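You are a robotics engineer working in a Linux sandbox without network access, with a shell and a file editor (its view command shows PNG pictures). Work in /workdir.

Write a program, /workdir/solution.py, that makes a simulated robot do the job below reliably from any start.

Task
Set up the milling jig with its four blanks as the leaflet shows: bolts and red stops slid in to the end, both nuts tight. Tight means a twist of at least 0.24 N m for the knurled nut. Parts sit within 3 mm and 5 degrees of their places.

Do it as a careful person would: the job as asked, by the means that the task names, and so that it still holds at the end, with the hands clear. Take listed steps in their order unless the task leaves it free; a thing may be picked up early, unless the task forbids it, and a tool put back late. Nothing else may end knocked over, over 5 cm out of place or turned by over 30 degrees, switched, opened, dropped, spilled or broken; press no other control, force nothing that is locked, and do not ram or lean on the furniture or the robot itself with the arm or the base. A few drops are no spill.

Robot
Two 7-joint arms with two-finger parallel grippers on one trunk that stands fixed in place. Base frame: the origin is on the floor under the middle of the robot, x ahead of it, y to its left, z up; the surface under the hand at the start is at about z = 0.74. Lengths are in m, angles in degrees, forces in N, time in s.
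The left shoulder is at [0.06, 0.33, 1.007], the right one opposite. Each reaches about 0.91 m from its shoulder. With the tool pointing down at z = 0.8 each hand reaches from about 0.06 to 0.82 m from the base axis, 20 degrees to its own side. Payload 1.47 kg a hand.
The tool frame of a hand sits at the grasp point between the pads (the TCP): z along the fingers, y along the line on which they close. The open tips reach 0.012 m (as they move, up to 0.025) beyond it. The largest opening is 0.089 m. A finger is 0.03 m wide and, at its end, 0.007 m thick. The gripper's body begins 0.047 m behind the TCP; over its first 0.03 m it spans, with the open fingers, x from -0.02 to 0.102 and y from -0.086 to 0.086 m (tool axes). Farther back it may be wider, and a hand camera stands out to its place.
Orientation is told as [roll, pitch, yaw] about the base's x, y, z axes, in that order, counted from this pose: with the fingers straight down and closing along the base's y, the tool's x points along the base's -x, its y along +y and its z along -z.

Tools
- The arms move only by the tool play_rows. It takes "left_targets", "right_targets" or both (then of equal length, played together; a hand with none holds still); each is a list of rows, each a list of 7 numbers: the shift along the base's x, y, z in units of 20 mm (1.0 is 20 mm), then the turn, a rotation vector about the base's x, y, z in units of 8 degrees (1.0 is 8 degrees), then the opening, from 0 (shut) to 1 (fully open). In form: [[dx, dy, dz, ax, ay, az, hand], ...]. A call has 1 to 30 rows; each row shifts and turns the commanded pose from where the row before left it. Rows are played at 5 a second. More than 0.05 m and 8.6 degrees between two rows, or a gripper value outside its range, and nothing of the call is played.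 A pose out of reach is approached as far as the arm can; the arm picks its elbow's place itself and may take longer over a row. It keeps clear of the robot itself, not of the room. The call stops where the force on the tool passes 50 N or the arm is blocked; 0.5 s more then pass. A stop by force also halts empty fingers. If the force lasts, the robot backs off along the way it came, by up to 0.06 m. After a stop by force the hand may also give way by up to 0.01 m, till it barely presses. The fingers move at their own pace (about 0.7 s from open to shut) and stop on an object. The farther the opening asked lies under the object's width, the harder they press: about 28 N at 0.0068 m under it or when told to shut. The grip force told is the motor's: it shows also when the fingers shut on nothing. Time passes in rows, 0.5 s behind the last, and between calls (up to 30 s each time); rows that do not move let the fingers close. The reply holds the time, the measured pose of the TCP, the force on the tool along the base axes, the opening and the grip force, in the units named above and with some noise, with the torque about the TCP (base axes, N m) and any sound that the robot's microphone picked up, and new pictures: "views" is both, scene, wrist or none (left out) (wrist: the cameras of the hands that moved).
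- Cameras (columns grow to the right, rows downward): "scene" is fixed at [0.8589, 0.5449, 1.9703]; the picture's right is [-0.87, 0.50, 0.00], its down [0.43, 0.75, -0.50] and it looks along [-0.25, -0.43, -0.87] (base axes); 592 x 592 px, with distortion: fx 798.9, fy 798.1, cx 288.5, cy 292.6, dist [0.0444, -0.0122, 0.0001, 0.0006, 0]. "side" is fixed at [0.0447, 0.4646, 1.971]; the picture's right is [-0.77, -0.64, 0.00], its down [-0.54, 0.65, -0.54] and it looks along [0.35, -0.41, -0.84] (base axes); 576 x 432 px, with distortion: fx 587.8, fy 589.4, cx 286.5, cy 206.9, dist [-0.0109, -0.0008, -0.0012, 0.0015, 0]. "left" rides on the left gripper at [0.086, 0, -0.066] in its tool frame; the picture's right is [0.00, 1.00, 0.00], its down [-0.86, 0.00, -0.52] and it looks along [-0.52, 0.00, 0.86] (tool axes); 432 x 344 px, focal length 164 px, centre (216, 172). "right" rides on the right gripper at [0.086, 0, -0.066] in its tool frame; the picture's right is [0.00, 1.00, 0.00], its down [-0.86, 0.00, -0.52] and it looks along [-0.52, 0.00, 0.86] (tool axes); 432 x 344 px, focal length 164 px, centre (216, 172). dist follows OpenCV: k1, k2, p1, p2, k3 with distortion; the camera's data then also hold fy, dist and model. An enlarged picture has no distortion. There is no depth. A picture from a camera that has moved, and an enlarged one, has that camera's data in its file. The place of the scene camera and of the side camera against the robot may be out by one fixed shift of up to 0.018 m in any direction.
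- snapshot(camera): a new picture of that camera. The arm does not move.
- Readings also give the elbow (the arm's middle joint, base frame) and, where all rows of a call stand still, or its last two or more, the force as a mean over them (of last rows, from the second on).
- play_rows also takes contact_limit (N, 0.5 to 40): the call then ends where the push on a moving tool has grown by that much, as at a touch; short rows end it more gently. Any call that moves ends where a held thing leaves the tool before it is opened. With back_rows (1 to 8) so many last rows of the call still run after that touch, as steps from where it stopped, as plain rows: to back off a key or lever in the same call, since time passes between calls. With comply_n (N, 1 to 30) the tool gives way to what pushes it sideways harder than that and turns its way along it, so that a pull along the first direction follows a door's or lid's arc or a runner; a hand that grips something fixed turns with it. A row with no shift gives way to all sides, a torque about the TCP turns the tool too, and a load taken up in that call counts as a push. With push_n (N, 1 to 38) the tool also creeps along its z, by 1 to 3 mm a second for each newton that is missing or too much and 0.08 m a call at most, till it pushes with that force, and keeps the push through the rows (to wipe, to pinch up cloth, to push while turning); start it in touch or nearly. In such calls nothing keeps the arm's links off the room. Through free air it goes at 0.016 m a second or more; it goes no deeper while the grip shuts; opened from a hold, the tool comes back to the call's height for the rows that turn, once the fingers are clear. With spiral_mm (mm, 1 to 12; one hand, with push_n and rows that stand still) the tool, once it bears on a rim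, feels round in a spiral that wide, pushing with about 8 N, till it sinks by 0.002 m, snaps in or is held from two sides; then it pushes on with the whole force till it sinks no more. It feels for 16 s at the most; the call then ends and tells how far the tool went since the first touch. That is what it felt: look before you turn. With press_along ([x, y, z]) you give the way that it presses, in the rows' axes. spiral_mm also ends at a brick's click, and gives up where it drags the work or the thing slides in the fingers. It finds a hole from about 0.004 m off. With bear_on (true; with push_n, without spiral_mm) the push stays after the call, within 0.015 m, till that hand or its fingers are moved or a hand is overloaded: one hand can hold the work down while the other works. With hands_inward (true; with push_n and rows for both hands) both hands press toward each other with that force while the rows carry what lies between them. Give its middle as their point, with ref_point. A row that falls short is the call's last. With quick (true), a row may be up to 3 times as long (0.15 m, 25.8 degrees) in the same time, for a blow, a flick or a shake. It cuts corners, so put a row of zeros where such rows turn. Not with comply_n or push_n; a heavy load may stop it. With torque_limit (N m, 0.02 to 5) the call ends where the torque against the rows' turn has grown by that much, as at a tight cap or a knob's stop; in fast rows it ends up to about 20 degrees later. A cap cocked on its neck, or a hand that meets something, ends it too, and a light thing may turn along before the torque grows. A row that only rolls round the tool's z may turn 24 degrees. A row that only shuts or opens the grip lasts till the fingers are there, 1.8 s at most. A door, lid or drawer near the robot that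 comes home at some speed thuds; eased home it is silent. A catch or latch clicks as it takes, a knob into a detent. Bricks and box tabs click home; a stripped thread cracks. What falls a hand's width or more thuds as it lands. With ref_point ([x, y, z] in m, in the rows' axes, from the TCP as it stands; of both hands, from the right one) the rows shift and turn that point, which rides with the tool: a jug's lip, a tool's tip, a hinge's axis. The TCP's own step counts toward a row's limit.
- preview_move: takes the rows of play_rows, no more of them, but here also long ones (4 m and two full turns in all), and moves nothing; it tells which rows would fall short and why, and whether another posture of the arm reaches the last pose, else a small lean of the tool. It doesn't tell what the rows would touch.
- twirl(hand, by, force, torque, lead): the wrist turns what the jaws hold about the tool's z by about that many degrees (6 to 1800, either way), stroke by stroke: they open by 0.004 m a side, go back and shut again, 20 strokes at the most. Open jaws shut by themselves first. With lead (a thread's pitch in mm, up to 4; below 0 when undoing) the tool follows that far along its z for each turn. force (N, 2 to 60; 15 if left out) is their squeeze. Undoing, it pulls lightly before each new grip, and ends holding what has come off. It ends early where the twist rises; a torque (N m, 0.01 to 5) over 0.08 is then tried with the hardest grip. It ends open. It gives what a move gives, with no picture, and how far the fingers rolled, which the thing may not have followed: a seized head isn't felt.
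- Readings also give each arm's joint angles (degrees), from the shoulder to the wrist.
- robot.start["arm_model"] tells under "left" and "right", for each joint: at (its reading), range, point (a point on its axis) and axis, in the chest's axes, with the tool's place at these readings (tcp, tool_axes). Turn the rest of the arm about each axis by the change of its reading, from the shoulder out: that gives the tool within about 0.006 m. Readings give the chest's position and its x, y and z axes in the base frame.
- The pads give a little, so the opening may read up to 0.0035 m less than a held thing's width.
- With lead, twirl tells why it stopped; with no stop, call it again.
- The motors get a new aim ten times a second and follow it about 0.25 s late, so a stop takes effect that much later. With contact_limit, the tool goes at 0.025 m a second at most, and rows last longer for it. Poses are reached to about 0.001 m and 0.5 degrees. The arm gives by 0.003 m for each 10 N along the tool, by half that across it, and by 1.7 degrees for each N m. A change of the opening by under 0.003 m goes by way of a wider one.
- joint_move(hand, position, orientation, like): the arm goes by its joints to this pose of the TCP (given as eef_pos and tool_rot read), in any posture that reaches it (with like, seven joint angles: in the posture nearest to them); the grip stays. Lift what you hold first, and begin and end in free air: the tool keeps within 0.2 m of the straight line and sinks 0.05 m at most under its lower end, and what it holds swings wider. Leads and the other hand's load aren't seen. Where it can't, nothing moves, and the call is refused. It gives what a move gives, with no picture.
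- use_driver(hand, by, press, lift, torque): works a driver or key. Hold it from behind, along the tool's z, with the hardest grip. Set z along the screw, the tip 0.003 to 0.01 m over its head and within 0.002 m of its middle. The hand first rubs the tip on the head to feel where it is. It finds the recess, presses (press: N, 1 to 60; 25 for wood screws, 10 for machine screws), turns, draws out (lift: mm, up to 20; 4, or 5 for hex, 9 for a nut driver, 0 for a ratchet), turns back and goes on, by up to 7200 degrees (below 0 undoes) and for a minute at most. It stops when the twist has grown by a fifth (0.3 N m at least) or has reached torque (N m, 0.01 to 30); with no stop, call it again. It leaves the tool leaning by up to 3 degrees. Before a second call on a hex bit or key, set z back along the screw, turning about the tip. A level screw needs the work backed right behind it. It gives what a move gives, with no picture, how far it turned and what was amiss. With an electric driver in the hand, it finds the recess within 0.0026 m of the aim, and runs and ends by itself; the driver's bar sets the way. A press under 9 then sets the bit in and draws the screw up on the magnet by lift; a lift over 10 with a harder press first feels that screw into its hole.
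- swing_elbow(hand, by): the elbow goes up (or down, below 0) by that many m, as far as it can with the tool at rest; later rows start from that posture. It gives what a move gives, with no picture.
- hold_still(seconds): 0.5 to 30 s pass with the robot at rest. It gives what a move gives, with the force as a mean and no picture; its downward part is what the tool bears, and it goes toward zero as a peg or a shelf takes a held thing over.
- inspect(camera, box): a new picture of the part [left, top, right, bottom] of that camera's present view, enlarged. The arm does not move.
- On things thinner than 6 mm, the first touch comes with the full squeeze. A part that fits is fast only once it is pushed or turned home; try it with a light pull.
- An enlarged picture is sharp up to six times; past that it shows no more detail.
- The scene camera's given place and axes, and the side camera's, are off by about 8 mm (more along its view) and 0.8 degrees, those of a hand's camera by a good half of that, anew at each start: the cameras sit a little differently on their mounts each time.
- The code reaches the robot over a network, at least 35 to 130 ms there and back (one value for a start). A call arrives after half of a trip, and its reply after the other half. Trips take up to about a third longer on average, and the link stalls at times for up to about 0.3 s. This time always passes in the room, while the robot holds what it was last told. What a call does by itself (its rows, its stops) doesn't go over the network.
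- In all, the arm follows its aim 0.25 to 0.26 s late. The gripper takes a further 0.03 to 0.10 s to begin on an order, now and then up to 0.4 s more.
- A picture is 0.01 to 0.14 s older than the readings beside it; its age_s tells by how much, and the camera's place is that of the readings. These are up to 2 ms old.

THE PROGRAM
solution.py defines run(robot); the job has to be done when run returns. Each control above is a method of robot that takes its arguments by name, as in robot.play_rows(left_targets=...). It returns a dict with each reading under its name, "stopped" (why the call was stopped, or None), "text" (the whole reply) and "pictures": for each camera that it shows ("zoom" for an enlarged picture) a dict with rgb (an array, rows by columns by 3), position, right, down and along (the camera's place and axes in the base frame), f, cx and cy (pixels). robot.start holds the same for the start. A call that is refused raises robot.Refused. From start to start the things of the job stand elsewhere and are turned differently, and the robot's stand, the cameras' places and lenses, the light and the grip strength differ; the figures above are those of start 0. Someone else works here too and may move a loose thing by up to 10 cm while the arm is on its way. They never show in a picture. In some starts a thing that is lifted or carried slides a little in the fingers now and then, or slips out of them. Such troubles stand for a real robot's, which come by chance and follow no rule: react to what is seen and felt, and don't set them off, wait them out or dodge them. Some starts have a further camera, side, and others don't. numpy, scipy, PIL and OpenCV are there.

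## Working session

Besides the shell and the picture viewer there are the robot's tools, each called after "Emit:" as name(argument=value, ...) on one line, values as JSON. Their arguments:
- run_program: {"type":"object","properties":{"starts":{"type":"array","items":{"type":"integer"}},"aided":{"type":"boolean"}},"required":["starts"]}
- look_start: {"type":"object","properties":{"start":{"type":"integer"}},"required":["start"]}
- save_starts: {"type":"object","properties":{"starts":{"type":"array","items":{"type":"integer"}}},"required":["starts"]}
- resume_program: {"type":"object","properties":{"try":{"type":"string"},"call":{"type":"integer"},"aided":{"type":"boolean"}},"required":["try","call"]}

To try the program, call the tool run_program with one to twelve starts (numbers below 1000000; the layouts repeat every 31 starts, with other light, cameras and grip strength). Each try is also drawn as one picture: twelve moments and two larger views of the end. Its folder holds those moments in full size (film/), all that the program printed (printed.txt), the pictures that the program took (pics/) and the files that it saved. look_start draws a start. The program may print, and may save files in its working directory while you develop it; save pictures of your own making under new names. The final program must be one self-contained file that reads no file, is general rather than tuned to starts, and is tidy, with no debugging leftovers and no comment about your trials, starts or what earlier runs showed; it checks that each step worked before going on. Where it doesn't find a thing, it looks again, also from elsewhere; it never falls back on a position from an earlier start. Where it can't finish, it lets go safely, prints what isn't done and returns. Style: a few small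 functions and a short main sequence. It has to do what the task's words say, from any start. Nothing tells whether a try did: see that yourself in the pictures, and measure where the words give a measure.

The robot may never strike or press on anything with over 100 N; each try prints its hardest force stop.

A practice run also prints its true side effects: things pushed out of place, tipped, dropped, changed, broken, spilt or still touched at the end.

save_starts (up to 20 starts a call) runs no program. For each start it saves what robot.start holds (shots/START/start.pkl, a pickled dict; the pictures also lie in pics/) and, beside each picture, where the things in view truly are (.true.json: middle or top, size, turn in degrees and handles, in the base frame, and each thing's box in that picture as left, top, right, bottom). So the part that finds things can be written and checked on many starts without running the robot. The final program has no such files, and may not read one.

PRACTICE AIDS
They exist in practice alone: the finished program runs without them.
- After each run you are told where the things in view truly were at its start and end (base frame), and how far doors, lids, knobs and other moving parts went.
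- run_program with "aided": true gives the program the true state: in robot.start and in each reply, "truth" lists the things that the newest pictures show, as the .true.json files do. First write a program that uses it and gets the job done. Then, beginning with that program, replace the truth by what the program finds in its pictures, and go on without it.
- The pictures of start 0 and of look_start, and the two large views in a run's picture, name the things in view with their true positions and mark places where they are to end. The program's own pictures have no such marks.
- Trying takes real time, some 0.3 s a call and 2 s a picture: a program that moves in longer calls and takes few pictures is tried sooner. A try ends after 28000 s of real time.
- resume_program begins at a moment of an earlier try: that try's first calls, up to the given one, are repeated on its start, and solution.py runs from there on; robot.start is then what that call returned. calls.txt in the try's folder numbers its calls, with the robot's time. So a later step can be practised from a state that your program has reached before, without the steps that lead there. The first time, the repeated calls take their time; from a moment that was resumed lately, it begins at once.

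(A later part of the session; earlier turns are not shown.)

Emit:
run_program(starts=[16,17,18,19,20,124,125,126,127,128,129,130])

```text
start 16: the program ran to its end; ended at 1297 s after 540 calls; force stops 0; side effects: none; picture: runs/028_start16/film.png
truly, at the start (base frame, m): bronze liner middle [0.534, 0.03, 0.757], turned -39.0 degrees; flanged blank middle [0.441, 0.372, 0.771], turned 5.0 degrees; bronze liner middle [0.448, 0.245, 0.757], turned 96.0 degrees; flanged blank middle [0.896, 0.293, 0.771], turned -149.0 degrees; bronze liner middle [0.803, 0.055, 0.757], turned 50.0 degrees; flanged blank middle [0.633, 0.27, 0.771], turned 22.0 degrees; bronze liner middle [0.532, 0.121, 0.757], turned 7.0 degrees; flanged blank middle [0.63, 0.514, 0.771], turned -167.0 degrees; slot bolt middle [0.76, -0.216, 0.79], turned -96.0 degrees; slot stop middle [0.597, -0.204, 0.76], turned -109.0 degrees; bridge clamp middle [0.756, -0.449, 0.747], turned -124.0 degrees; thick washer middle [0.81, -0.044, 0.744], turned 49.0 degrees; slot bolt middle [0.754, -0.287, 0.79], turned -106.0 degrees; slot stop middle [0.651, -0.269, 0.76], turned -94.0 degrees; bridge clamp middle [0.642, -0.431, 0.747], turned 44.0 degrees; thick washer middle [0.51, -0.035, 0.744], turned 144.0 degrees
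truly, at the end (base frame, m): bronze liner middle [0.69, -0.134, 0.777], turned -28.0 degrees; flanged blank middle [0.69, -0.134, 0.791], turned -20.0 degrees; bronze liner middle [0.69, 0.045, 0.777], turned 176.0 degrees; flanged blank middle [0.691, 0.135, 0.791], turned -170.0 degrees; bronze liner middle [0.69, 0.135, 0.777], turned 59.0 degrees; flanged blank middle [0.691, 0.046, 0.791], turned 62.0 degrees; bronze liner middle [0.69, -0.044, 0.777], turned 6.0 degrees; flanged blank middle [0.69, -0.045, 0.791], turned 143.0 degrees; slot bolt middle [0.688, -0.09, 0.811], turned -94.0 degrees; slot stop middle [0.652, 0.09, 0.78], turned -90.0 degrees; bridge clamp middle [0.688, -0.09, 0.829], turned -90.0 degrees; thick washer middle [0.688, -0.09, 0.84], turned 48.0 degrees; slot bolt middle [0.689, 0.09, 0.811], turned -94.0 degrees; slot stop middle [0.651, -0.09, 0.78], turned -91.0 degrees; bridge clamp middle [0.69, 0.09, 0.829], turned 89.0 degrees; thick washer middle [0.689, 0.091, 0.84], turned 161.0 degrees
Trouble: a clamp slipped out of the right hand
Trouble: a nut slipped out of the right hand
The jig is set up.

start 17: the program ran to its end; ended at 1212 s after 485 calls; force stops 0; side effects: none; picture: runs/028_start17/film.png
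truly, at the start (base frame, m): bronze liner middle [0.382, 0.339, 0.757], turned 31.0 degrees; flanged blank middle [0.554, 0.215, 0.771], turned 57.0 degrees; bronze liner middle [0.659, 0.457, 0.757], turned 80.0 degrees; flanged blank middle [0.459, 0.174, 0.771], turned -16.0 degrees; bronze liner middle [0.54, 0.488, 0.757], turned 12.0 degrees; flanged blank middle [0.571, 0.388, 0.771], turned -10.0 degrees; bronze liner middle [0.497, 0.297, 0.757], turned 90.0 degrees; flanged blank middle [0.66, 0.351, 0.771], turned -64.0 degrees; slot bolt middle [0.744, -0.109, 0.79], turned -68.0 degrees; slot stop middle [0.72, -0.215, 0.76], turned -11.0 degrees; bridge clamp middle [0.566, -0.251, 0.747], turned -118.0 degrees; thick washer middle [0.436, 0.077, 0.744], turned -84.0 degrees; slot bolt middle [0.665, -0.222, 0.79], turned -88.0 degrees; slot stop middle [0.718, -0.29, 0.76], turned -51.0 degrees; bridge clamp middle [0.871, -0.21, 0.747], turned -62.0 degrees; thick washer middle [0.619, -0.431, 0.744], turned -174.0 degrees
truly, at the end (base frame, m): bronze liner middle [0.59, -0.044, 0.777], turned -8.0 degrees; flanged blank middle [0.591, 0.135, 0.791], turned 48.0 degrees; bronze liner middle [0.59, 0.046, 0.777], turned 31.0 degrees; flanged blank middle [0.59, -0.135, 0.791], turned -36.0 degrees; bronze liner middle [0.59, -0.135, 0.777], turned -57.0 degrees; flanged blank middle [0.59, 0.045, 0.791], turned -49.0 degrees; bronze liner middle [0.59, 0.135, 0.777], turned 70.0 degrees; flanged blank middle [0.59, -0.044, 0.791], turned -104.0 degrees; slot bolt middle [0.59, -0.09, 0.811], turned -94.0 degrees; slot stop middle [0.552, 0.09, 0.78], turned -91.0 degrees; bridge clamp middle [0.59, 0.09, 0.829], turned -90.0 degrees; thick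 washer middle [0.59, -0.091, 0.84], turned -104.0 degrees; slot bolt middle [0.589, 0.09, 0.811], turned -94.0 degrees; slot stop middle [0.553, -0.09, 0.78], turned -91.0 degrees; bridge clamp middle [0.59, -0.09, 0.829], turned -90.0 degrees; thick washer middle [0.59, 0.09, 0.84], turned -116.0 degrees
The jig is set up.

start 18: the program ran to its end; ended at 1213 s after 484 calls; force stops 0; side effects: none; picture: runs/028_start18/film.png
truly, at the start (base frame, m): bronze liner middle [0.407, 0.189, 0.757], turned -159.0 degrees; flanged blank middle [0.641, 0.219, 0.771], turned -35.0 degrees; bronze liner middle [0.551, 0.24, 0.757], turned -175.0 degrees; flanged blank middle [0.728, -0.044, 0.771], turned 70.0 degrees; bronze liner middle [0.627, 0.311, 0.757], turned -79.0 degrees; flanged blank middle [0.708, 0.116, 0.771], turned -5.0 degrees; bronze liner middle [0.735, 0.434, 0.757], turned 17.0 degrees; flanged blank middle [0.425, -0.015, 0.771], turned 179.0 degrees; slot bolt middle [0.79, -0.301, 0.79], turned -119.0 degrees; slot stop middle [0.73, -0.212, 0.76], turned -69.0 degrees; bridge clamp middle [0.648, -0.494, 0.747], turned 56.0 degrees; thick washer middle [0.454, -0.114, 0.744], turned -72.0 degrees; slot bolt middle [0.638, -0.271, 0.79], turned -87.0 degrees; slot stop middle [0.54, -0.34, 0.76], turned -102.0 degrees; bridge clamp middle [0.821, -0.427, 0.747], turned 144.0 degrees; thick washer middle [0.79, -0.121, 0.744], turned -78.0 degrees
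truly, at the end (base frame, m): bronze liner middle [0.641, -0.185, 0.777], turned -174.0 degrees; flanged blank middle [0.641, -0.005, 0.791], turned -54.0 degrees; bronze liner middle [0.641, -0.094, 0.777], turned 165.0 degrees; flanged blank middle [0.641, -0.094, 0.791], turned 50.0 degrees; bronze liner middle [0.64, 0.085, 0.777], turned -26.0 degrees; flanged blank middle [0.64, 0.085, 0.791], turned -15.0 degrees; bronze liner middle [0.64, -0.005, 0.777], turned -22.0 degrees; flanged blank middle [0.641, -0.184, 0.791], turned 168.0 degrees; slot bolt middle [0.638, -0.14, 0.811], turned -94.0 degrees; slot stop middle [0.601, -0.14, 0.78], turned -91.0 degrees; bridge clamp middle [0.638, 0.04, 0.829], turned 90.0 degrees; thick washer middle [0.638, 0.04, 0.84], turned -72.0 degrees; slot bolt middle [0.638, 0.04, 0.811], turned -94.0 degrees; slot stop middle [0.601, 0.04, 0.78], turned -91.0 degrees; bridge clamp middle [0.638, -0.139, 0.829], turned 90.0 degrees; thick washer middle [0.638, -0.139, 0.84], turned -79.0 degrees
Trouble: a liner is no longer where it was
The jig is set up.

start 19: the program ran to its end; ended at 1376 s after 609 calls; force stops 0; side effects: none; picture: runs/028_start19/film.png
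truly, at the start (base frame, m): bronze liner middle [0.406, -0.182, 0.757], turned -109.0 degrees; flanged blank middle [0.578, 0.228, 0.771], turned -4.0 degrees; bronze liner middle [0.508, 0.233, 0.757], turned 89.0 degrees; flanged blank middle [0.309, 0.129, 0.771], turned 31.0 degrees; bronze liner middle [0.404, 0.286, 0.757], turned -128.0 degrees; flanged blank middle [0.607, 0.012, 0.771], turned 53.0 degrees; bronze liner middle [0.632, 0.35, 0.757], turned -129.0 degrees; flanged blank middle [0.597, 0.101, 0.771], turned -2.0 degrees; slot bolt middle [0.648, -0.197, 0.79], turned -90.0 degrees; slot stop middle [0.715, -0.236, 0.76], turned -117.0 degrees; bridge clamp middle [0.403, -0.303, 0.747], turned -22.0 degrees; thick washer middle [0.757, -0.291, 0.744], turned -20.0 degrees; slot bolt middle [0.602, -0.394, 0.79], turned -110.0 degrees; slot stop middle [0.572, -0.328, 0.76], turned 55.0 degrees; bridge clamp middle [0.639, -0.46, 0.747], turned 20.0 degrees; thick washer middle [0.492, -0.338, 0.744], turned 68.0 degrees
truly, at the end (base frame, m): bronze liner middle [0.541, -0.235, 0.777], turned -86.0 degrees; flanged blank middle [0.54, -0.055, 0.791], turned -34.0 degrees; bronze liner middle [0.54, -0.055, 0.777], turned 55.0 degrees; flanged blank middle [0.541, -0.146, 0.791], turned 2.0 degrees; bronze liner middle [0.54, 0.035, 0.777], turned -156.0 degrees; flanged blank middle [0.541, -0.235, 0.791], turned 63.0 degrees; bronze liner middle [0.541, -0.145, 0.777], turned 174.0 degrees; flanged blank middle [0.541, 0.035, 0.791], turned -12.0 degrees; slot bolt middle [0.539, -0.01, 0.811], turned -94.0 degrees; slot stop middle [0.502, -0.01, 0.78], turned -91.0 degrees; bridge clamp middle [0.539, -0.189, 0.829], turned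 -90.0 degrees; thick washer middle [0.539, -0.19, 0.84], turned 2.0 degrees; slot bolt middle [0.539, -0.19, 0.811], turned -93.0 degrees; slot stop middle [0.502, -0.19, 0.78], turned -91.0 degrees; bridge clamp middle [0.539, -0.01, 0.829], turned 90.0 degrees; thick washer middle [0.539, -0.01, 0.84], turned 96.0 degrees
Trouble: a stop doesn't go into its place
Trouble: a stop doesn't go into its place
The jig is set up.

start 20: the program ran to its end; ended at 1234 s after 567 calls; force stops 0; side effects: none; picture: runs/028_start20/film.png
truly, at the start (base frame, m): bronze liner middle [0.323, 0.418, 0.757], turned -12.0 degrees; flanged blank middle [0.397, 0.086, 0.771], turned -164.0 degrees; bronze liner middle [0.669, 0.168, 0.757], turned 122.0 degrees; flanged blank middle [0.486, 0.354, 0.771], turned -47.0 degrees; bronze liner middle [0.619, 0.32, 0.757], turned -52.0 degrees; flanged blank middle [0.625, -0.014, 0.771], turned -19.0 degrees; bronze liner middle [0.664, 0.474, 0.757], turned 61.0 degrees; flanged blank middle [0.755, 0.383, 0.771], turned -70.0 degrees; slot bolt middle [0.638, -0.154, 0.79], turned -124.0 degrees; slot stop middle [0.48, -0.188, 0.76], turned -105.0 degrees; bridge clamp middle [0.567, -0.358, 0.747], turned -87.0 degrees; thick washer middle [0.626, 0.083, 0.744], turned 98.0 degrees; slot bolt middle [0.694, -0.257, 0.79], turned -83.0 degrees; slot stop middle [0.565, -0.183, 0.76], turned -79.0 degrees; bridge clamp middle [0.36, -0.133, 0.747], turned 26.0 degrees; thick washer middle [0.604, -0.25, 0.744], turned -159.0 degrees
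truly, at the end (base frame, m): bronze liner middle [0.541, -0.085, 0.777], turned -72.0 degrees; flanged blank middle [0.541, 0.095, 0.791], turned -154.0 degrees; bronze liner middle [0.541, 0.095, 0.777], turned 102.0 degrees; flanged blank middle [0.539, 0.005, 0.791], turned -86.0 degrees; bronze liner middle [0.54, 0.005, 0.777], turned -95.0 degrees; flanged blank middle [0.541, -0.085, 0.791], turned -29.0 degrees; bronze liner middle [0.54, 0.185, 0.777], turned 26.0 degrees; flanged blank middle [0.54, 0.185, 0.791], turned -100.0 degrees; slot bolt middle [0.539, 0.14, 0.811], turned -94.0 degrees; slot stop middle [0.502, 0.14, 0.78], turned -90.0 degrees; bridge clamp middle [0.54, -0.041, 0.829], turned -90.0 degrees; thick washer middle [0.541, -0.04, 0.84], turned 73.0 degrees; slot bolt middle [0.54, -0.04, 0.81], turned -90.0 degrees; slot stop middle [0.504, -0.04, 0.78], turned -90.0 degrees; bridge clamp middle [0.539, 0.14, 0.829], turned 89.0 degrees; thick washer middle [0.539, 0.14, 0.84], turned -119.0 degrees
Trouble: a nut slipped out of the right hand
Trouble: no nut stands ready
Trouble: no nut stands ready
Trouble: no nut stands ready
Trouble: no nut stands ready
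Trouble: no nut stands ready
Not done, as no nut stands ready. Still to be mounted: nut.

start 124: the program ran to its end; ended at 1133 s after 464 calls; force stops 0; side effects: none; picture: runs/028_start124/film.png
truly, at the start (base frame, m): bronze liner middle [0.591, 0.219, 0.757], turned -118.0 degrees; flanged blank middle [0.47, 0.26, 0.771], turned -69.0 degrees; bronze liner middle [0.344, 0.134, 0.757], turned -148.0 degrees; flanged blank middle [0.397, 0.038, 0.771], turned 137.0 degrees; bronze liner middle [0.67, 0.214, 0.757], turned 25.0 degrees; flanged blank middle [0.62, -0.025, 0.771], turned 150.0 degrees; bronze liner middle [0.601, 0.317, 0.757], turned -80.0 degrees; flanged blank middle [0.615, 0.091, 0.771], turned 164.0 degrees; slot bolt middle [0.657, -0.232, 0.79], turned -80.0 degrees; slot stop middle [0.548, -0.287, 0.76], turned -109.0 degrees; bridge clamp middle [0.548, -0.394, 0.747], turned -147.0 degrees; thick washer middle [0.628, -0.327, 0.744], turned -70.0 degrees; slot bolt middle [0.741, -0.256, 0.79], turned -51.0 degrees; slot stop middle [0.449, -0.338, 0.76], turned -118.0 degrees; bridge clamp middle [0.628, -0.128, 0.747], turned -38.0 degrees; thick washer middle [0.482, -0.507, 0.744], turned -58.0 degrees
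truly, at the end (base frame, m): bronze liner middle [0.54, -0.095, 0.777], turned -148.0 degrees; flanged blank middle [0.54, -0.005, 0.791], turned -98.0 degrees; bronze liner middle [0.541, -0.185, 0.777], turned -153.0 degrees; flanged blank middle [0.541, -0.095, 0.791], turned 118.0 degrees; bronze liner middle [0.54, 0.085, 0.777], turned 26.0 degrees; flanged blank middle [0.541, -0.185, 0.791], turned 161.0 degrees; bronze liner middle [0.54, -0.005, 0.777], turned -120.0 degrees; flanged blank middle [0.541, 0.085, 0.791], turned 155.0 degrees; slot bolt middle [0.54, 0.04, 0.811], turned -94.0 degrees; slot stop middle [0.503, -0.14, 0.78], turned -91.0 degrees; bridge clamp middle [0.539, 0.04, 0.829], turned -91.0 degrees; thick washer middle [0.54, -0.14, 0.84], turned -48.0 degrees; slot bolt middle [0.54, -0.14, 0.811], turned -94.0 degrees; slot stop middle [0.503, 0.04, 0.78], turned -91.0 degrees; bridge clamp middle [0.54, -0.14, 0.829], turned -90.0 degrees; thick washer middle [0.539, 0.04, 0.84], turned 3.0 degrees
The jig is set up.

start 125: the program ran to its end; ended at 1293 s after 550 calls; force stops 0; side effects: none; picture: runs/028_start125/film.png
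truly, at the start (base frame, m): bronze liner middle [0.293, 0.4, 0.757], turned 17.0 degrees; flanged blank middle [0.662, 0.146, 0.771], turned -23.0 degrees; bronze liner middle [0.432, 0.446, 0.757], turned -71.0 degrees; flanged blank middle [0.72, 0.577, 0.771], turned 94.0 degrees; bronze liner middle [0.412, 0.091, 0.757], turned 123.0 degrees; flanged blank middle [0.765, 0.481, 0.771], turned -164.0 degrees; bronze liner middle [0.463, 0.337, 0.757], turned 46.0 degrees; flanged blank middle [0.675, 0.292, 0.771], turned -59.0 degrees; slot bolt middle [0.685, -0.188, 0.79], turned -66.0 degrees; slot stop middle [0.663, -0.034, 0.76], turned 164.0 degrees; bridge clamp middle [0.421, -0.099, 0.747], turned -180.0 degrees; thick washer middle [0.654, -0.279, 0.744], turned -142.0 degrees; slot bolt middle [0.621, -0.182, 0.79], turned -99.0 degrees; slot stop middle [0.788, -0.228, 0.76], turned 63.0 degrees; bridge clamp middle [0.6, -0.257, 0.747], turned 85.0 degrees; thick washer middle [0.545, -0.306, 0.744], turned 159.0 degrees
truly, at the end (base frame, m): bronze liner middle [0.59, 0.186, 0.777], turned -22.0 degrees; flanged blank middle [0.589, -0.085, 0.791], turned -43.0 degrees; bronze liner middle [0.59, 0.006, 0.777], turned -126.0 degrees; flanged blank middle [0.591, 0.094, 0.791], turned 104.0 degrees; bronze liner middle [0.589, -0.085, 0.777], turned 113.0 degrees; flanged blank middle [0.59, 0.186, 0.791], turned 176.0 degrees; bronze liner middle [0.591, 0.094, 0.777], turned 16.0 degrees; flanged blank middle [0.59, 0.006, 0.791], turned -82.0 degrees; slot bolt middle [0.589, -0.04, 0.811], turned -94.0 degrees; slot stop middle [0.553, 0.14, 0.78], turned -90.0 degrees; bridge clamp middle [0.589, 0.14, 0.829], turned -89.0 degrees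; thick washer middle [0.589, -0.04, 0.84], turned -131.0 degrees; slot bolt middle [0.59, 0.14, 0.811], turned -94.0 degrees; slot stop middle [0.552, -0.04, 0.78], turned -91.0 degrees; bridge clamp middle [0.589, -0.04, 0.829], turned 90.0 degrees; thick washer middle [0.59, 0.14, 0.84], turned -161.0 degrees
Trouble: a blank has slid in the fingers
Trouble: a nut has slid in the fingers
The jig is set up.

start 126: the program ran to its end; ended at 1165 s after 469 calls; force stops 0; side effects: none; picture: runs/028_start126/film.png
truly, at the start (base frame, m): bronze liner middle [0.667, 0.107, 0.757], turned -17.0 degrees; flanged blank middle [0.627, 0.306, 0.771], turned -65.0 degrees; bronze liner middle [0.438, 0.278, 0.757], turned -66.0 degrees; flanged blank middle [0.397, 0.457, 0.771], turned 81.0 degrees; bronze liner middle [0.743, 0.422, 0.757], turned -132.0 degrees; flanged blank middle [0.676, 0.63, 0.771], turned -148.0 degrees; bronze liner middle [0.534, 0.594, 0.757], turned -155.0 degrees; flanged blank middle [0.606, 0.46, 0.771], turned -167.0 degrees; slot bolt middle [0.697, -0.113, 0.79], turned -66.0 degrees; slot stop middle [0.592, -0.132, 0.76], turned -103.0 degrees; bridge clamp middle [0.388, -0.038, 0.747], turned -49.0 degrees; thick washer middle [0.695, -0.039, 0.744], turned 68.0 degrees; slot bolt middle [0.677, -0.184, 0.79], turned -95.0 degrees; slot stop middle [0.477, -0.143, 0.76], turned 52.0 degrees; bridge clamp middle [0.362, -0.13, 0.747], turned -2.0 degrees; thick washer middle [0.52, -0.383, 0.744], turned -179.0 degrees
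truly, at the end (base frame, m): bronze liner middle [0.59, 0.145, 0.777], turned -59.0 degrees; flanged blank middle [0.591, 0.145, 0.791], turned -85.0 degrees; bronze liner middle [0.59, 0.055, 0.777], turned -89.0 degrees; flanged blank middle [0.59, 0.055, 0.791], turned 31.0 degrees; bronze liner middle [0.59, 0.236, 0.777], turned -152.0 degrees; flanged blank middle [0.59, 0.236, 0.791], turned -178.0 degrees; bronze liner middle [0.59, -0.035, 0.777], turned 135.0 degrees; flanged blank middle [0.59, -0.036, 0.791], turned 143.0 degrees; slot bolt middle [0.589, 0.01, 0.811], turned -94.0 degrees; slot stop middle [0.551, 0.19, 0.78], turned -91.0 degrees; bridge clamp middle [0.589, 0.01, 0.829], turned -90.0 degrees; thick washer middle [0.589, 0.19, 0.84], turned 88.0 degrees; slot bolt middle [0.588, 0.19, 0.811], turned -94.0 degrees; slot stop middle [0.552, 0.01, 0.78], turned -90.0 degrees; bridge clamp middle [0.589, 0.191, 0.829], turned 90.0 degrees; thick washer middle [0.589, 0.01, 0.84], turned -138.0 degrees
Trouble: the left hand met something on the way to a clamp
The jig is set up.

start 127: the program ran to its end; ended at 1239 s after 495 calls; force stops 0; side effects: none; picture: runs/028_start127/film.png
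truly, at the start (base frame, m): bronze liner middle [0.491, 0.076, 0.757], turned -95.0 degrees; flanged blank middle [0.681, -0.144, 0.771], turned 158.0 degrees; bronze liner middle [0.426, -0.136, 0.757], turned -80.0 degrees; flanged blank middle [0.793, 0.136, 0.771], turned -148.0 degrees; bronze liner middle [0.589, 0.329, 0.757], turned -166.0 degrees; flanged blank middle [0.614, 0.092, 0.771], turned -139.0 degrees; bronze liner middle [0.694, 0.336, 0.757], turned 44.0 degrees; flanged blank middle [0.611, 0.208, 0.771], turned -19.0 degrees; slot bolt middle [0.62, -0.391, 0.79], turned -80.0 degrees; slot stop middle [0.696, -0.268, 0.76], turned -152.0 degrees; bridge clamp middle [0.357, -0.212, 0.747], turned -45.0 degrees; thick washer middle [0.333, -0.304, 0.744], turned -7.0 degrees; slot bolt middle [0.584, -0.48, 0.79], turned -87.0 degrees; slot stop middle [0.639, -0.459, 0.76], turned -77.0 degrees; bridge clamp middle [0.714, -0.573, 0.747], turned -176.0 degrees; thick washer middle [0.476, -0.322, 0.744], turned 45.0 degrees
truly, at the end (base frame, m): bronze liner middle [0.59, -0.195, 0.777], turned -114.0 degrees; flanged blank middle [0.59, -0.285, 0.791], turned 179.0 degrees; bronze liner middle [0.59, -0.285, 0.777], turned -54.0 degrees; flanged blank middle [0.589, -0.016, 0.791], turned -168.0 degrees; bronze liner middle [0.59, -0.015, 0.777], turned 154.0 degrees; flanged blank middle [0.59, -0.195, 0.791], turned -168.0 degrees; bronze liner middle [0.59, -0.105, 0.777], turned -6.0 degrees; flanged blank middle [0.591, -0.106, 0.791], turned -49.0 degrees; slot bolt middle [0.59, -0.06, 0.811], turned -94.0 degrees; slot stop middle [0.553, -0.06, 0.78], turned -91.0 degrees; bridge clamp middle [0.59, -0.061, 0.829],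 turned -90.0 degrees; thick washer middle [0.59, -0.061, 0.84], turned 6.0 degrees; slot bolt middle [0.59, -0.24, 0.811], turned -94.0 degrees; slot stop middle [0.553, -0.24, 0.78], turned -91.0 degrees; bridge clamp middle [0.59, -0.24, 0.829], turned -89.0 degrees; thick washer middle [0.59, -0.24, 0.84], turned 41.0 degrees
Trouble: a liner slipped out of the right hand
Trouble: the way to a clamp is not as planned
Trouble: a washer slipped out of the right hand
The jig is set up.

start 128: the program ran to its end; ended at 1389 s after 586 calls; force stops 0; side effects: none; picture: runs/028_start128/film.png
truly, at the start (base frame, m): bronze liner middle [0.484, -0.057, 0.757], turned 145.0 degrees; flanged blank middle [0.373, 0.194, 0.771], turned -158.0 degrees; bronze liner middle [0.635, 0.262, 0.757], turned 158.0 degrees; flanged blank middle [0.709, 0.028, 0.771], turned -105.0 degrees; bronze liner middle [0.681, 0.468, 0.757], turned -166.0 degrees; flanged blank middle [0.757, 0.369, 0.771], turned -91.0 degrees; bronze liner middle [0.437, 0.336, 0.757], turned -59.0 degrees; flanged blank middle [0.769, 0.206, 0.771], turned -91.0 degrees; slot bolt middle [0.757, -0.278, 0.79], turned -106.0 degrees; slot stop middle [0.767, -0.143, 0.76], turned 159.0 degrees; bridge clamp middle [0.452, -0.448, 0.747], turned 73.0 degrees; thick washer middle [0.524, -0.342, 0.744], turned 118.0 degrees; slot bolt middle [0.672, -0.366, 0.79], turned -125.0 degrees; slot stop middle [0.722, -0.393, 0.76], turned -15.0 degrees; bridge clamp middle [0.649, -0.311, 0.747], turned 178.0 degrees; thick washer middle [0.534, -0.408, 0.744], turned 166.0 degrees
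truly, at the end (base frame, m): bronze liner middle [0.641, -0.185, 0.777], turned 156.0 degrees; flanged blank middle [0.641, -0.185, 0.791], turned -178.0 degrees; bronze liner middle [0.64, -0.005, 0.777], turned 128.0 degrees; flanged blank middle [0.64, -0.006, 0.791], turned -65.0 degrees; bronze liner middle [0.64, 0.085, 0.777], turned 145.0 degrees; flanged blank middle [0.64, -0.096, 0.791], turned -131.0 degrees; bronze liner middle [0.64, -0.095, 0.777], turned -84.0 degrees; flanged blank middle [0.64, 0.084, 0.791], turned 151.0 degrees; slot bolt middle [0.64, -0.14, 0.811], turned -94.0 degrees; slot stop middle [0.603, -0.14, 0.78], turned -91.0 degrees; bridge clamp middle [0.638, 0.041, 0.829], turned 89.0 degrees; thick washer middle [0.639, -0.14, 0.84], turned 133.0 degrees; slot bolt middle [0.637, 0.04, 0.811], turned -94.0 degrees; slot stop middle [0.6, 0.04, 0.78], turned -91.0 degrees; bridge clamp middle [0.64, -0.14, 0.829], turned -90.0 degrees; thick washer middle [0.637, 0.041, 0.84], turned -158.0 degrees
Trouble: a liner slipped out of the left hand
Trouble: a blank slipped out of the left hand
Trouble: a blank is no longer where it was
The jig is set up.

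start 129: the program ran to its end; ended at 1263 s after 531 calls; force stops 0; side effects: none; picture: runs/028_start129/film.png
truly, at the start (base frame, m): bronze liner middle [0.625, 0.369, 0.757], turned -148.0 degrees; flanged blank middle [0.615, 0.024, 0.771], turned -169.0 degrees; bronze liner middle [0.31, 0.248, 0.757], turned -167.0 degrees; flanged blank middle [0.424, 0.398, 0.771], turned 10.0 degrees; bronze liner middle [0.309, 0.033, 0.757], turned -44.0 degrees; flanged blank middle [0.402, -0.021, 0.771], turned 36.0 degrees; bronze liner middle [0.607, 0.176, 0.757], turned -85.0 degrees; flanged blank middle [0.748, 0.191, 0.771], turned 67.0 degrees; slot bolt middle [0.652, -0.219, 0.79], turned -122.0 degrees; slot stop middle [0.435, -0.334, 0.76], turned -92.0 degrees; bridge clamp middle [0.626, -0.452, 0.747], turned 86.0 degrees; thick washer middle [0.408, -0.403, 0.744], turned -89.0 degrees; slot bolt middle [0.682, -0.405, 0.79], turned -84.0 degrees; slot stop middle [0.612, -0.375, 0.76], turned -86.0 degrees; bridge clamp middle [0.358, -0.275, 0.747], turned 124.0 degrees; thick washer middle [0.349, -0.534, 0.744], turned -179.0 degrees
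truly, at the end (base frame, m): bronze liner middle [0.54, 0.036, 0.777], turned 168.0 degrees; flanged blank middle [0.541, -0.145, 0.791], turned -179.0 degrees; bronze liner middle [0.54, -0.054, 0.777], turned 166.0 degrees; flanged blank middle [0.54, -0.055, 0.791], turned -39.0 degrees; bronze liner middle [0.54, -0.234, 0.777], turned -54.0 degrees; flanged blank middle [0.541, -0.234, 0.791], turned 6.0 degrees; bronze liner middle [0.54, -0.144, 0.777], turned -115.0 degrees; flanged blank middle [0.54, 0.035, 0.791], turned -13.0 degrees; slot bolt middle [0.54, -0.01, 0.811], turned -94.0 degrees; slot stop middle [0.502, -0.19, 0.78], turned -91.0 degrees; bridge clamp middle [0.54, -0.01, 0.829], turned 90.0 degrees; thick washer middle [0.54, -0.01, 0.84], turned -48.0 degrees; slot bolt middle [0.539, -0.19, 0.811], turned -93.0 degrees; slot stop middle [0.503, -0.01, 0.78], turned -91.0 degrees; bridge clamp middle [0.54, -0.189, 0.829], turned 90.0 degrees; thick washer middle [0.539, -0.189, 0.84], turned -130.0 degrees
Trouble: a liner is no longer where it was
Trouble: the right hand met something on the way to a blank
Trouble: the right hand met something on the way to a blank
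Trouble: a blank slipped out of the left hand
The jig is set up.

start 130: the program ran to its end; ended at 1190 s after 492 calls; force stops 0; side effects: none; picture: runs/028_start130/film.png
truly, at the start (base frame, m): bronze liner middle [0.372, 0.071, 0.757], turned -147.0 degrees; flanged blank middle [0.609, 0.033, 0.771], turned -150.0 degrees; bronze liner middle [0.266, 0.277, 0.757], turned -51.0 degrees; flanged blank middle [0.636, 0.268, 0.771], turned -174.0 degrees; bronze liner middle [0.592, 0.408, 0.757], turned -105.0 degrees; flanged blank middle [0.51, 0.303, 0.771], turned -105.0 degrees; bronze liner middle [0.389, 0.223, 0.757], turned -21.0 degrees; flanged blank middle [0.612, 0.117, 0.771], turned 85.0 degrees; slot bolt middle [0.611, -0.207, 0.79], turned -55.0 degrees; slot stop middle [0.417, -0.172, 0.76], turned -83.0 degrees; bridge clamp middle [0.756, -0.285, 0.747], turned 38.0 degrees; thick washer middle [0.586, -0.435, 0.744], turned -52.0 degrees; slot bolt middle [0.555, -0.347, 0.79], turned -128.0 degrees; slot stop middle [0.537, -0.281, 0.76], turned -100.0 degrees; bridge clamp middle [0.448, -0.333, 0.747], turned -171.0 degrees; thick washer middle [0.478, -0.494, 0.744], turned 179.0 degrees
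truly, at the end (base frame, m): bronze liner middle [0.54, -0.184, 0.777], turned -157.0 degrees; flanged blank middle [0.541, -0.184, 0.791], turned -150.0 degrees; bronze liner middle [0.54, 0.085, 0.777], turned -84.0 degrees; flanged blank middle [0.54, -0.005, 0.791], turned 155.0 degrees; bronze liner middle [0.54, -0.005, 0.777], turned -154.0 degrees; flanged blank middle [0.54, 0.084, 0.791], turned -29.0 degrees; bronze liner middle [0.541, -0.095, 0.777], turned -50.0 degrees; flanged blank middle [0.541, -0.095, 0.791], turned 64.0 degrees; slot bolt middle [0.539, -0.14, 0.811], turned -94.0 degrees; slot stop middle [0.503, 0.04, 0.78], turned -90.0 degrees; bridge clamp middle [0.54, -0.139, 0.829], turned 90.0 degrees; thick washer middle [0.54, 0.039, 0.84], turned -2.0 degrees; slot bolt middle [0.54, 0.04, 0.811], turned -93.0 degrees; slot stop middle [0.502, -0.14, 0.78], turned -91.0 degrees; bridge clamp middle [0.54, 0.039, 0.829], turned -90.0 degrees; thick washer middle [0.54, -0.14, 0.84], turned -138.0 degrees
Trouble: a blank slipped out of the left hand
Trouble: the right hand doesn't get to its place
The jig is set up.
```

```bash
cd /workdir; cp solution.py dev/good_028.py; for s in 128 18 16 127; do echo == $s; awk '/PLAN nut/{p=1} p' runs/028_start$s/log.txt | grep "PLAN\|twirl\|pushed\|measure\|bolt end\| jig \|lowered\|TROUB" | sed 's/.hand.: //; s/.force.: 15, //; s/, .lead.: 1.5//; s/ j \[.*\]//' | cut -c1-175; done
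```

```text
== 128
  826  652   34 PLAN nut    right room  7.0 from [ 0.664 -0.501] yaw  160 lean  0 w 36 shift 0 psi 176 -> [0.639 0.04 ] yaw -150 psi 177 
  832  657   34    measure nut [ 0.9417 -0.8847  0.    ] 0 0.7474
  832  657   34       pic d096_measure_nut
  842  666   34    jig [0.3937 0.0681 1.1894] 0.01746 0.8243
  842  666   34    bolt end [ 2.0387 -0.2663  0.    ] 0.4386
  847  672   34    lowered to [ 0.8651  0.4197 -0.5017]
  875  703   34       . twirl {'right', 'by': 400, 'torque': 0.335} [639.3  40.8 883.2] [170.1   0.2  -0. ] F [-0.4 -0.3 -0.9] M [-0.01 -0.02 -0.01] o 0.0532 
  901  724   35    pushed [10.6609  1.3485  1.002 ]
  973  788   35       . twirl {'right', 'by': 1800, 'torque': 0.335} [638.5  40.5 872.5] [49.1 -0.1  1.1] F [ 0.7 -0.1  0.1] M [ 0.    0.   -0.02] o 0.0531 
 1038  850   35       . twirl {'right', 'by': 1800, 'torque': 0.325} [636.3  40.9 871.4] [-158.    -0.1   -0.3] F [-0.2  0.2  0.6] M [ 0.03  0.   -0.03] o 0.0539 TIGHT
 1052  865   35       . twirl {'right', 'by': 120, 'torque': 0.315} [638.2  41.2 873.6] [-163.1    0.1    0.1] F [-0.9  0.1  0.1] M [-0.04 -0.02  0.  ] o 0.0539 TIGHT
 1074  880   35    pushed [7.2597 0.7556 0.0022]
 1075  882   35    measure stop [-2.9654 -0.3595  0.    ] -2.473 0.6145
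 1075  882   35       pic d099_measure_stop
 1079  886   35    measure stop [-2.5857 -0.0106  0.    ] -2.042 0.6144
 1079  886   35       pic d100_measure_stop
 1083  889   35    measure stop [-2.6751 -0.5353  0.    ] -1.972 0.5584
 1083  889   35       pic d101_measure_stop
 1083  890   35    measure nut [-2.891  -0.1143  0.    ] 9.808e-18 0.5804
 1083  890   35       pic d102_measure_nut
 1087  894   35    measure nut [-2.4063  0.3563  0.    ] 9.808e-18 0.5884
 1087  894   35       pic d103_measure_nut
 1092  898   35    measure nut [-2.5126 -0.5109  0.    ] 9.808e-18 0.5715
 1092  898   35       pic d104_measure_nut
 1092  898   35 PLAN nut    right room  7.0 from [ 0.781 -0.465] yaw  170 lean 12 w 36 shift 0 psi 181 -> [ 0.428 -0.17 ] yaw -160 psi 177 ASIDE
 1100  906   35    measure nut [1.316  0.0959 0.    ] 0 0.7291
 1100  906   35       pic d105_measure_nut
 1127  935   37 PLAN nut    right room  7.0 from [ 0.428 -0.17 ] yaw -160 lean  0 w 36 shift 0 psi 177 -> [ 0.638 -0.14 ] yaw -160 psi 182 
 1135  941   38    measure nut [ 0.2256 -0.1007  0.    ] 0 0.7217
 1135  941   38       pic d109_measure_nut
 1144  949   38    jig [0.2072 0.0068 0.2549] 0.07869 0.7933
 1144  949   38    bolt end [1.5185 0.0524 0.    ] 0.3915
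 1148  953   38    lowered to [0.6683 0.2014 0.533 ]
 1176  980   38       . twirl {'right', 'by': 400, 'torque': 0.335} [ 639.2 -138.5  882.5] [160.1  -0.   -0. ] F [ 0.7 -1.2 -1. ] M [-0.02  0.03  0.03] o 0.0533 
 1202  999   38    pushed [10.6438  1.349  -0.5588]
 1275 1070   38       . twirl {'right', 'by': 1800, 'torque': 0.335} [ 638.7 -139.5  872.1] [29.7 -0.9  0.6] F [ 0.2  0.2 -0.1] M [ 0.    0.   -0.01] o 0.0533 
 1340 1144   38       . twirl {'right', 'by': 1800, 'torque': 0.325} [ 638.3 -139.8  872.5] [173.1  -0.   -0.1] F [ 0.8  0.7 -0.5] M [0.   0.   0.02] o 0.0538 TIGHT
 1356 1166   38       . twirl {'right', 'by': 120, 'torque': 0.315} [ 638.7 -139.9  872.7] [-179.7   -0.2   -0.1] F [ 0.5 -0.3 -0.7] M [0.01 0.01 0.01] o 0.0542 TIGHT
 1378 1185   38    pushed [9.9426 0.6498 1.4411]
 1380 1188   38    measure stop [-0.5303 -0.456   0.    ] -2.325 0.6733
 1380 1188   38       pic d112_measure_stop
 1380 1189   38    measure nut [-6. -6.  0.] 9.808e-18 0
 1380 1189   38       pic d113_measure_nut
 1384 1192   38    measure nut [ 0.2687 -0.1074  0.    ] 9.808e-18 0.6017
 1384 1192   38       pic d114_measure_nut
== 18
  693  530   23 PLAN nut    right room  7.0 from [ 0.421 -0.327] yaw  180 lean  0 w 36 shift 0 psi 179 -> [0.633 0.037] yaw -150 psi 178 
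  698  535   23    measure nut [-0.0356 -0.5779  0.    ] 0 0.7041
  698  535   23       pic d076_measure_nut
  707  542   23    jig [0.3147 0.0717 0.2031] 0.02968 0.803
  707  542   23    bolt end [0.2914 0.268  0.    ] 0.4333
  712  546   23    lowered to [ 0.2997  0.4714 -0.0846]
  741  566   23       . twirl {'right', 'by': 400, 'torque': 0.335} [632.7  37.7 881.8] [170.3   0.1  -0.7] F [-1.  -0.2 -0.6] M [-0.01 -0.02  0.01] o 0.0522 
  766  581   23    pushed [10.5976  0.4227  0.7096]
  839  639   24       . twirl {'right', 'by': 1800, 'torque': 0.335} [631.2  36.9 871.5] [39.7 -0.3 -0.2] F [ 0.4  0.6 -1.3] M [-0.02  0.    0.  ] o 0.0526 
  905  701   24       . twirl {'right', 'by': 1800, 'torque': 0.325} [631.2  37.6 873.5] [-162.7    0.1    0.2] F [ 1.   0.  -0.5] M [0.02 0.   0.  ] o 0.0531 TIGHT
  920  716   24       . twirl {'right', 'by': 120, 'torque': 0.315} [631.8  37.5 876.3] [-168.1    0.1    0.1] F [-0.5 -0.4 -1.2] M [ 0.02 -0.02  0.  ] o 0.0543 TIGHT
  941  731   24    pushed [ 8.2966  1.1169 -0.0924]
  943  733   24    measure stop [-2.0731 -0.3371  0.    ] -1.177 0.6995
  943  733   24       pic d079_measure_stop
  943  733   24    measure nut [-6. -6.  0.] -2.473e-18 0
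  943  733   24       pic d080_measure_nut
  947  736   24    measure nut [-1.9194 -0.1156  0.    ] -2.473e-18 0.5481
  947  736   24       pic d081_measure_nut
  947  736   24 PLAN nut    right room  7.0 from [ 0.499 -0.543] yaw  160 lean  0 w 36 shift 0 psi 185 -> [ 0.633 -0.143] yaw -160 psi 182 
  953  742   24    measure nut [-0.1208 -0.1753  0.    ] 0 0.7166
  953  742   24       pic d082_measure_nut
  962  750   24    jig [ 0.0118 -0.0274  0.4354] 0.01375 0.7958
  962  750   24    bolt end [0.3862 0.3019 0.    ] 0.533
  967  753   24    lowered to [-0.6497 -0.4897 -0.1935]
  996  777   24       . twirl {'right', 'by': 400, 'torque': 0.335} [ 633.7 -142.9  884.1] [160.6  -0.7  -0.1] F [-0.1  0.3 -0.8] M [ 0.   -0.01  0.01] o 0.0545 
 1021  796   24    pushed [10.7887  0.4211 -1.537 ]
 1095  856   24       . twirl {'right', 'by': 1800, 'torque': 0.335} [ 630.4 -141.4  872.1] [29.8 -0.2 -0.2] F [-0.6  0.8  0.7] M [-0.02  0.01 -0.02] o 0.0535 
 1161  922   24       . twirl {'right', 'by': 1800, 'torque': 0.325} [ 631.4 -142.5  871.2] [-153.4    0.1    0.2] F [ 0.1 -0.1  0.7] M [0.01 0.   0.  ] o 0.0541 TIGHT
 1175  936   24       . twirl {'right', 'by': 120, 'torque': 0.315} [ 632.8 -141.8  873.7] [-162.7    0.1    0.2] F [ 0.2 -0.8 -0.4] M [0.01 0.02 0.03] o 0.0533 TIGHT
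 1196  949   24    pushed [ 7.5897 -0.3849 -0.2382]
 1198  951   24    measure stop [-2.2257 -0.1411  0.    ] -1.133 0.6431
 1198  951   24       pic d085_measure_stop
 1198  952   24    measure nut [-6. -6.  0.] -2.473e-18 0
 1198  952   24       pic d086_measure_nut
 1202  955   24    measure nut [-2.3359 -0.2734  0.    ] -2.473e-18 0.591
 1202  955   24       pic d087_measure_nut
 1206  959   25    measure nut [-2.3744  0.1188  0.    ] -2.473e-18 0.5924
 1206  959   25       pic d088_measure_nut
== 16
  679  523   24 PLAN nut    right room  7.0 from [ 0.563 -0.311] yaw  180 lean  0 w 36 shift 0 psi 178 -> [ 0.445 -0.037] yaw -140 psi 183 ASIDE
  685  526   24    measure nut [-0.3264  0.0986  0.    ] 0 0.6886
  685  526   24       pic d077_measure_nut
  710  542   26 PLAN nut    left  room  7.0 from [ 0.445 -0.037] yaw  140 lean  0 w 36 shift 0 psi 184 -> [0.695 0.093] yaw  160 psi 181 
  722  548   26    measure nut [-0.4527  0.1119  0.    ] 0 0.6708
  722  548   26       pic d081_measure_nut
  731  553   26    jig [ 0.3804 -0.054   0.5438] -0.0833 0.7987
  731  553   26    bolt end [0.4826 0.5682 0.    ] 0.5007
  736  556   26    lowered to [ 0.3455  0.0765 -0.8864]
  765  576   26       . twirl {'left', 'by': 400, 'torque': 0.335} [694.8  93.  881.1] [119.8   0.2  -0.7] F [ 0.3 -0.4  1. ] M [ 0.01  0.01 -0.03] o 0.0538 
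  790  591   26    pushed [11.0214 -0.4258  0.9637]
  862  642   26       . twirl {'left', 'by': 1800, 'torque': 0.335} [693.8  93.9 870.9] [-10.4  -0.3  -0.5] F [ 0.1  0.1 -0.5] M [0.01 0.02 0.03] o 0.0541 
  928  703   26       . twirl {'left', 'by': 1800, 'torque': 0.325} [693.7  93.6 873.3] [171.8  -0.7   0.3] F [-0.8  0.2 -0.1] M [0.03 0.04 0.  ] o 0.0531 TIGHT
  943  720   26       . twirl {'left', 'by': 120, 'torque': 0.315} [694.9  92.7 873.9] [136.1  -0.2   0.5] F [-0.7 -0.7 -0.5] M [-0.02 -0.03  0.03] o 0.0539 TIGHT
  965  735   26    pushed [ 9.3232 -0.5239  1.8673]
  966  737   26    measure stop [-0.7039 -0.4742  0.    ] -1.397 0.6289
  966  737   26       pic d084_measure_stop
  966  738   26    measure nut [-6. -6.  0.] -4.659e-18 0
  966  738   26       pic d085_measure_nut
  973  742   26    measure nut [-0.836  -0.0258  0.    ] -4.659e-18 0.6864
  973  742   26       pic d086_measure_nut
  973  742   27 PLAN nut    right room  7.0 from [ 0.844 -0.305] yaw  180 lean 24 w 36 shift 0 psi 178 -> [ 0.445 -0.117] yaw -150 psi 181 ASIDE
  985  751   27    measure nut [ 0.7571 -0.8437  0.    ] 0 0.6434
  985  751   27       pic d087_measure_nut
 1012  775   29 PLAN nut    right room  7.0 from [ 0.446 -0.117] yaw -150 lean  0 w 36 shift 0 psi 181 -> [ 0.694 -0.087] yaw -160 psi 179 
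 1019  780   29    measure nut [-0.4904 -0.2558  0.    ] 0 0.6686
 1019  780   29       pic d091_measure_nut
 1026  785   29       . play_rows {'right_targets': 13} [ 486.3 -109.6  916.7] [-151.5   -0.1    0.1] F [-1.3  1.6 -0.4] M [-0.07 -0.03 -0.03] o 0 stopped in row 8 (rightthe h
 1026  785   29 TROUBLE a nut slipped out of the right hand
 1037  799   32 PLAN nut    right room  7.0 from [ 0.446 -0.11 ] yaw -150 lean  0 w 36 shift 0 psi 180 -> [ 0.694 -0.087] yaw -160 psi 179 
 1044  805   32    measure nut [-0.0468 -0.249   0.    ] 0 0.7425
 1044  805   32       pic d095_measure_nut
 1053  812   32    jig [ 0.4942 -0.1133  0.1971] 0.002445 0.7941
 1053  812   32    bolt end [ 0.244  -0.3157  0.    ] 0.3883
 1057  816   32    lowered to [1.2925 0.0159 0.1092]
 1086  842   32       . twirl {'right', 'by': 400, 'torque': 0.335} [695.4 -87.  882. ] [160.2  -0.2  -0.1] F [0.  0.4 0. ] M [ 0.    0.   -0.02] o 0.0534 
 1110  862   32    pushed [10.534   0.7149 -0.0498]
 1183  922   32       . twirl {'right', 'by': 1800, 'torque': 0.335} [693.7 -86.7 872.1] [29.4 -0.6 -0.1] F [ 0.6  0.1 -0.6] M [-0.04 -0.01 -0.02] o 0.0532 
 1249  987   32       . twirl {'right', 'by': 1800, 'torque': 0.325} [692.6 -87.  872.9] [-153.4   -0.1   -0.2] F [ 0.4 -0.6 -0.7] M [ 0.    0.   -0.02] o 0.0531 TIGHT
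 1264 1006   32       . twirl {'right', 'by': 120, 'torque': 0.315} [693.2 -87.3 875.9] [176.   -0.1  -0.2] F [ 0.3  0.  -1.3] M [0.01 0.   0.  ] o 0.0546 TIGHT
 1286 1024   32    pushed [8.3344 0.8195 0.4509]
 1287 1026   32    measure stop [-1.7054  1.0529  0.    ] 0.892 0.6618
 1287 1026   32       pic d098_measure_stop
 1287 1027   32    measure nut [-6. -6.  0.] -4.659e-18 0
 1287 1027   32       pic d099_measure_nut
 1291 1030   32    measure nut [-1.6619 -0.5933  0.    ] -4.659e-18 0.568
 1291 1030   32       pic d100_measure_nut
== 127
  731  589   25 PLAN nut    right room  7.0 from [ 0.525 -0.595] yaw  150 lean  0 w 36 shift 0 psi 180 -> [ 0.595 -0.058] yaw -150 psi 183 
  739  593   25    measure nut [-0.4572  0.468   0.    ] 0 0.7173
  739  593   25       pic d078_measure_nut
  749  601   25    jig [0.2808 0.2338 0.7734] -0.0267 0.8208
  749  601   25    bolt end [2.3438 0.0362 0.    ] 0.378
  753  605   25    lowered to [-0.596   0.2295 -0.9464]
  782  629   25       . twirl {'right', 'by': 400, 'torque': 0.335} [596.1 -56.6 879.9] [170.3   0.4   0.2] F [-0.1 -0.7  1. ] M [-0.01  0.02 -0.01] o 0.0531 
  808  646   25    pushed [10.4716  1.1775  0.1159]
  881  707   25       . twirl {'right', 'by': 1800, 'torque': 0.335} [594.9 -56.  871.5] [20.5 -0.  -0.2] F [ 0.2 -0.1  0.5] M [-0.02  0.02 -0.02] o 0.0534 
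  946  778   25       . twirl {'right', 'by': 1800, 'torque': 0.325} [595.  -57.3 873.8] [-173.7   -0.3    0.2] F [ 0.  -0.6  0.1] M [ 0.02  0.01 -0.05] o 0.0542 TIGHT
  961  795   25       . twirl {'right', 'by': 120, 'torque': 0.315} [594.3 -57.9 876.5] [-150.7    0.     0.1] F [-0.6 -0.6 -0.3] M [ 0.01  0.02 -0.01] o 0.0533 TIGHT
  983  809   25    pushed [9.8817 0.0757 1.7184]
  985  812   25    measure stop [ 0.1258 -0.1911  0.    ] -0.6247 0.6732
  985  812   25       pic d081_measure_stop
  985  813   25    measure nut [-6. -6.  0.] -5.526e-17 0
  985  813   25       pic d082_measure_nut
  989  815   25    measure nut [ 0.2562 -0.3587  0.    ] -5.526e-17 0.6249
  989  815   25       pic d083_measure_nut
  989  815   25 PLAN nut    right room  7.0 from [ 0.466 -0.263] yaw  -10 lean  0 w 36 shift 0 psi 341 -> [ 0.596 -0.238] yaw  -10 psi 341 
  995  820   26    measure nut [0.5434 0.2621 0.    ] 0 0.5782
  995  820   26       pic d084_measure_nut
 1004  830   26    jig [0.1006 0.053  0.3929] -0.0402 0.8048
 1004  830   26    bolt end [2.252  0.0955 0.    ] 0.4294
 1008  835   26    lowered to [ 0.0505  0.0853 -0.8415]
 1028  858   26       . twirl {'right', 'by': 400, 'torque': 0.335} [ 595.8 -237.3  880.4] [130.   -0.3  -0.3] F [-0.1  0.3  0.2] M [-0.06  0.03  0.02] o 0.0517 
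 1054  877   26    pushed [10.6666 -0.7222 -0.5216]
 1126  947   26       . twirl {'right', 'by': 1800, 'torque': 0.335} [ 596.7 -237.3  873.3] [30.3  0.7  0.6] F [-1.4  0.  -0.1] M [-0.05  0.   -0.03] o 0.0518 
 1192 1012   26       . twirl {'right', 'by': 1800, 'torque': 0.325} [ 596.1 -237.5  875.8] [-164.3   -0.4    0.2] F [ 0.3  0.3 -0.3] M [0. 0. 0.] o 0.0533 TIGHT
 1206 1030   26       . twirl {'right', 'by': 120, 'torque': 0.315} [ 596.3 -237.3  878.2] [-171.5    0.     0.1] F [0.2 0.  0.5] M [ 0.06  0.02 -0.01] o 0.0531 TIGHT
 1228 1047   26    pushed [9.6626 0.3731 0.2799]
 1230 1049   26    measure stop [-0.1967  0.7162  0.    ] 0.3558 0.6693
 1230 1049   26       pic d087_measure_stop
 1230 1050   26    measure nut [-6. -6.  0.] -5.526e-17 0
 1230 1050   26       pic d088_measure_nut
 1234 1054   26    measure nut [-0.0071 -0.4611  0.    ] -5.526e-17 0.6229
 1234 1054   26       pic d089_measure_nut
```

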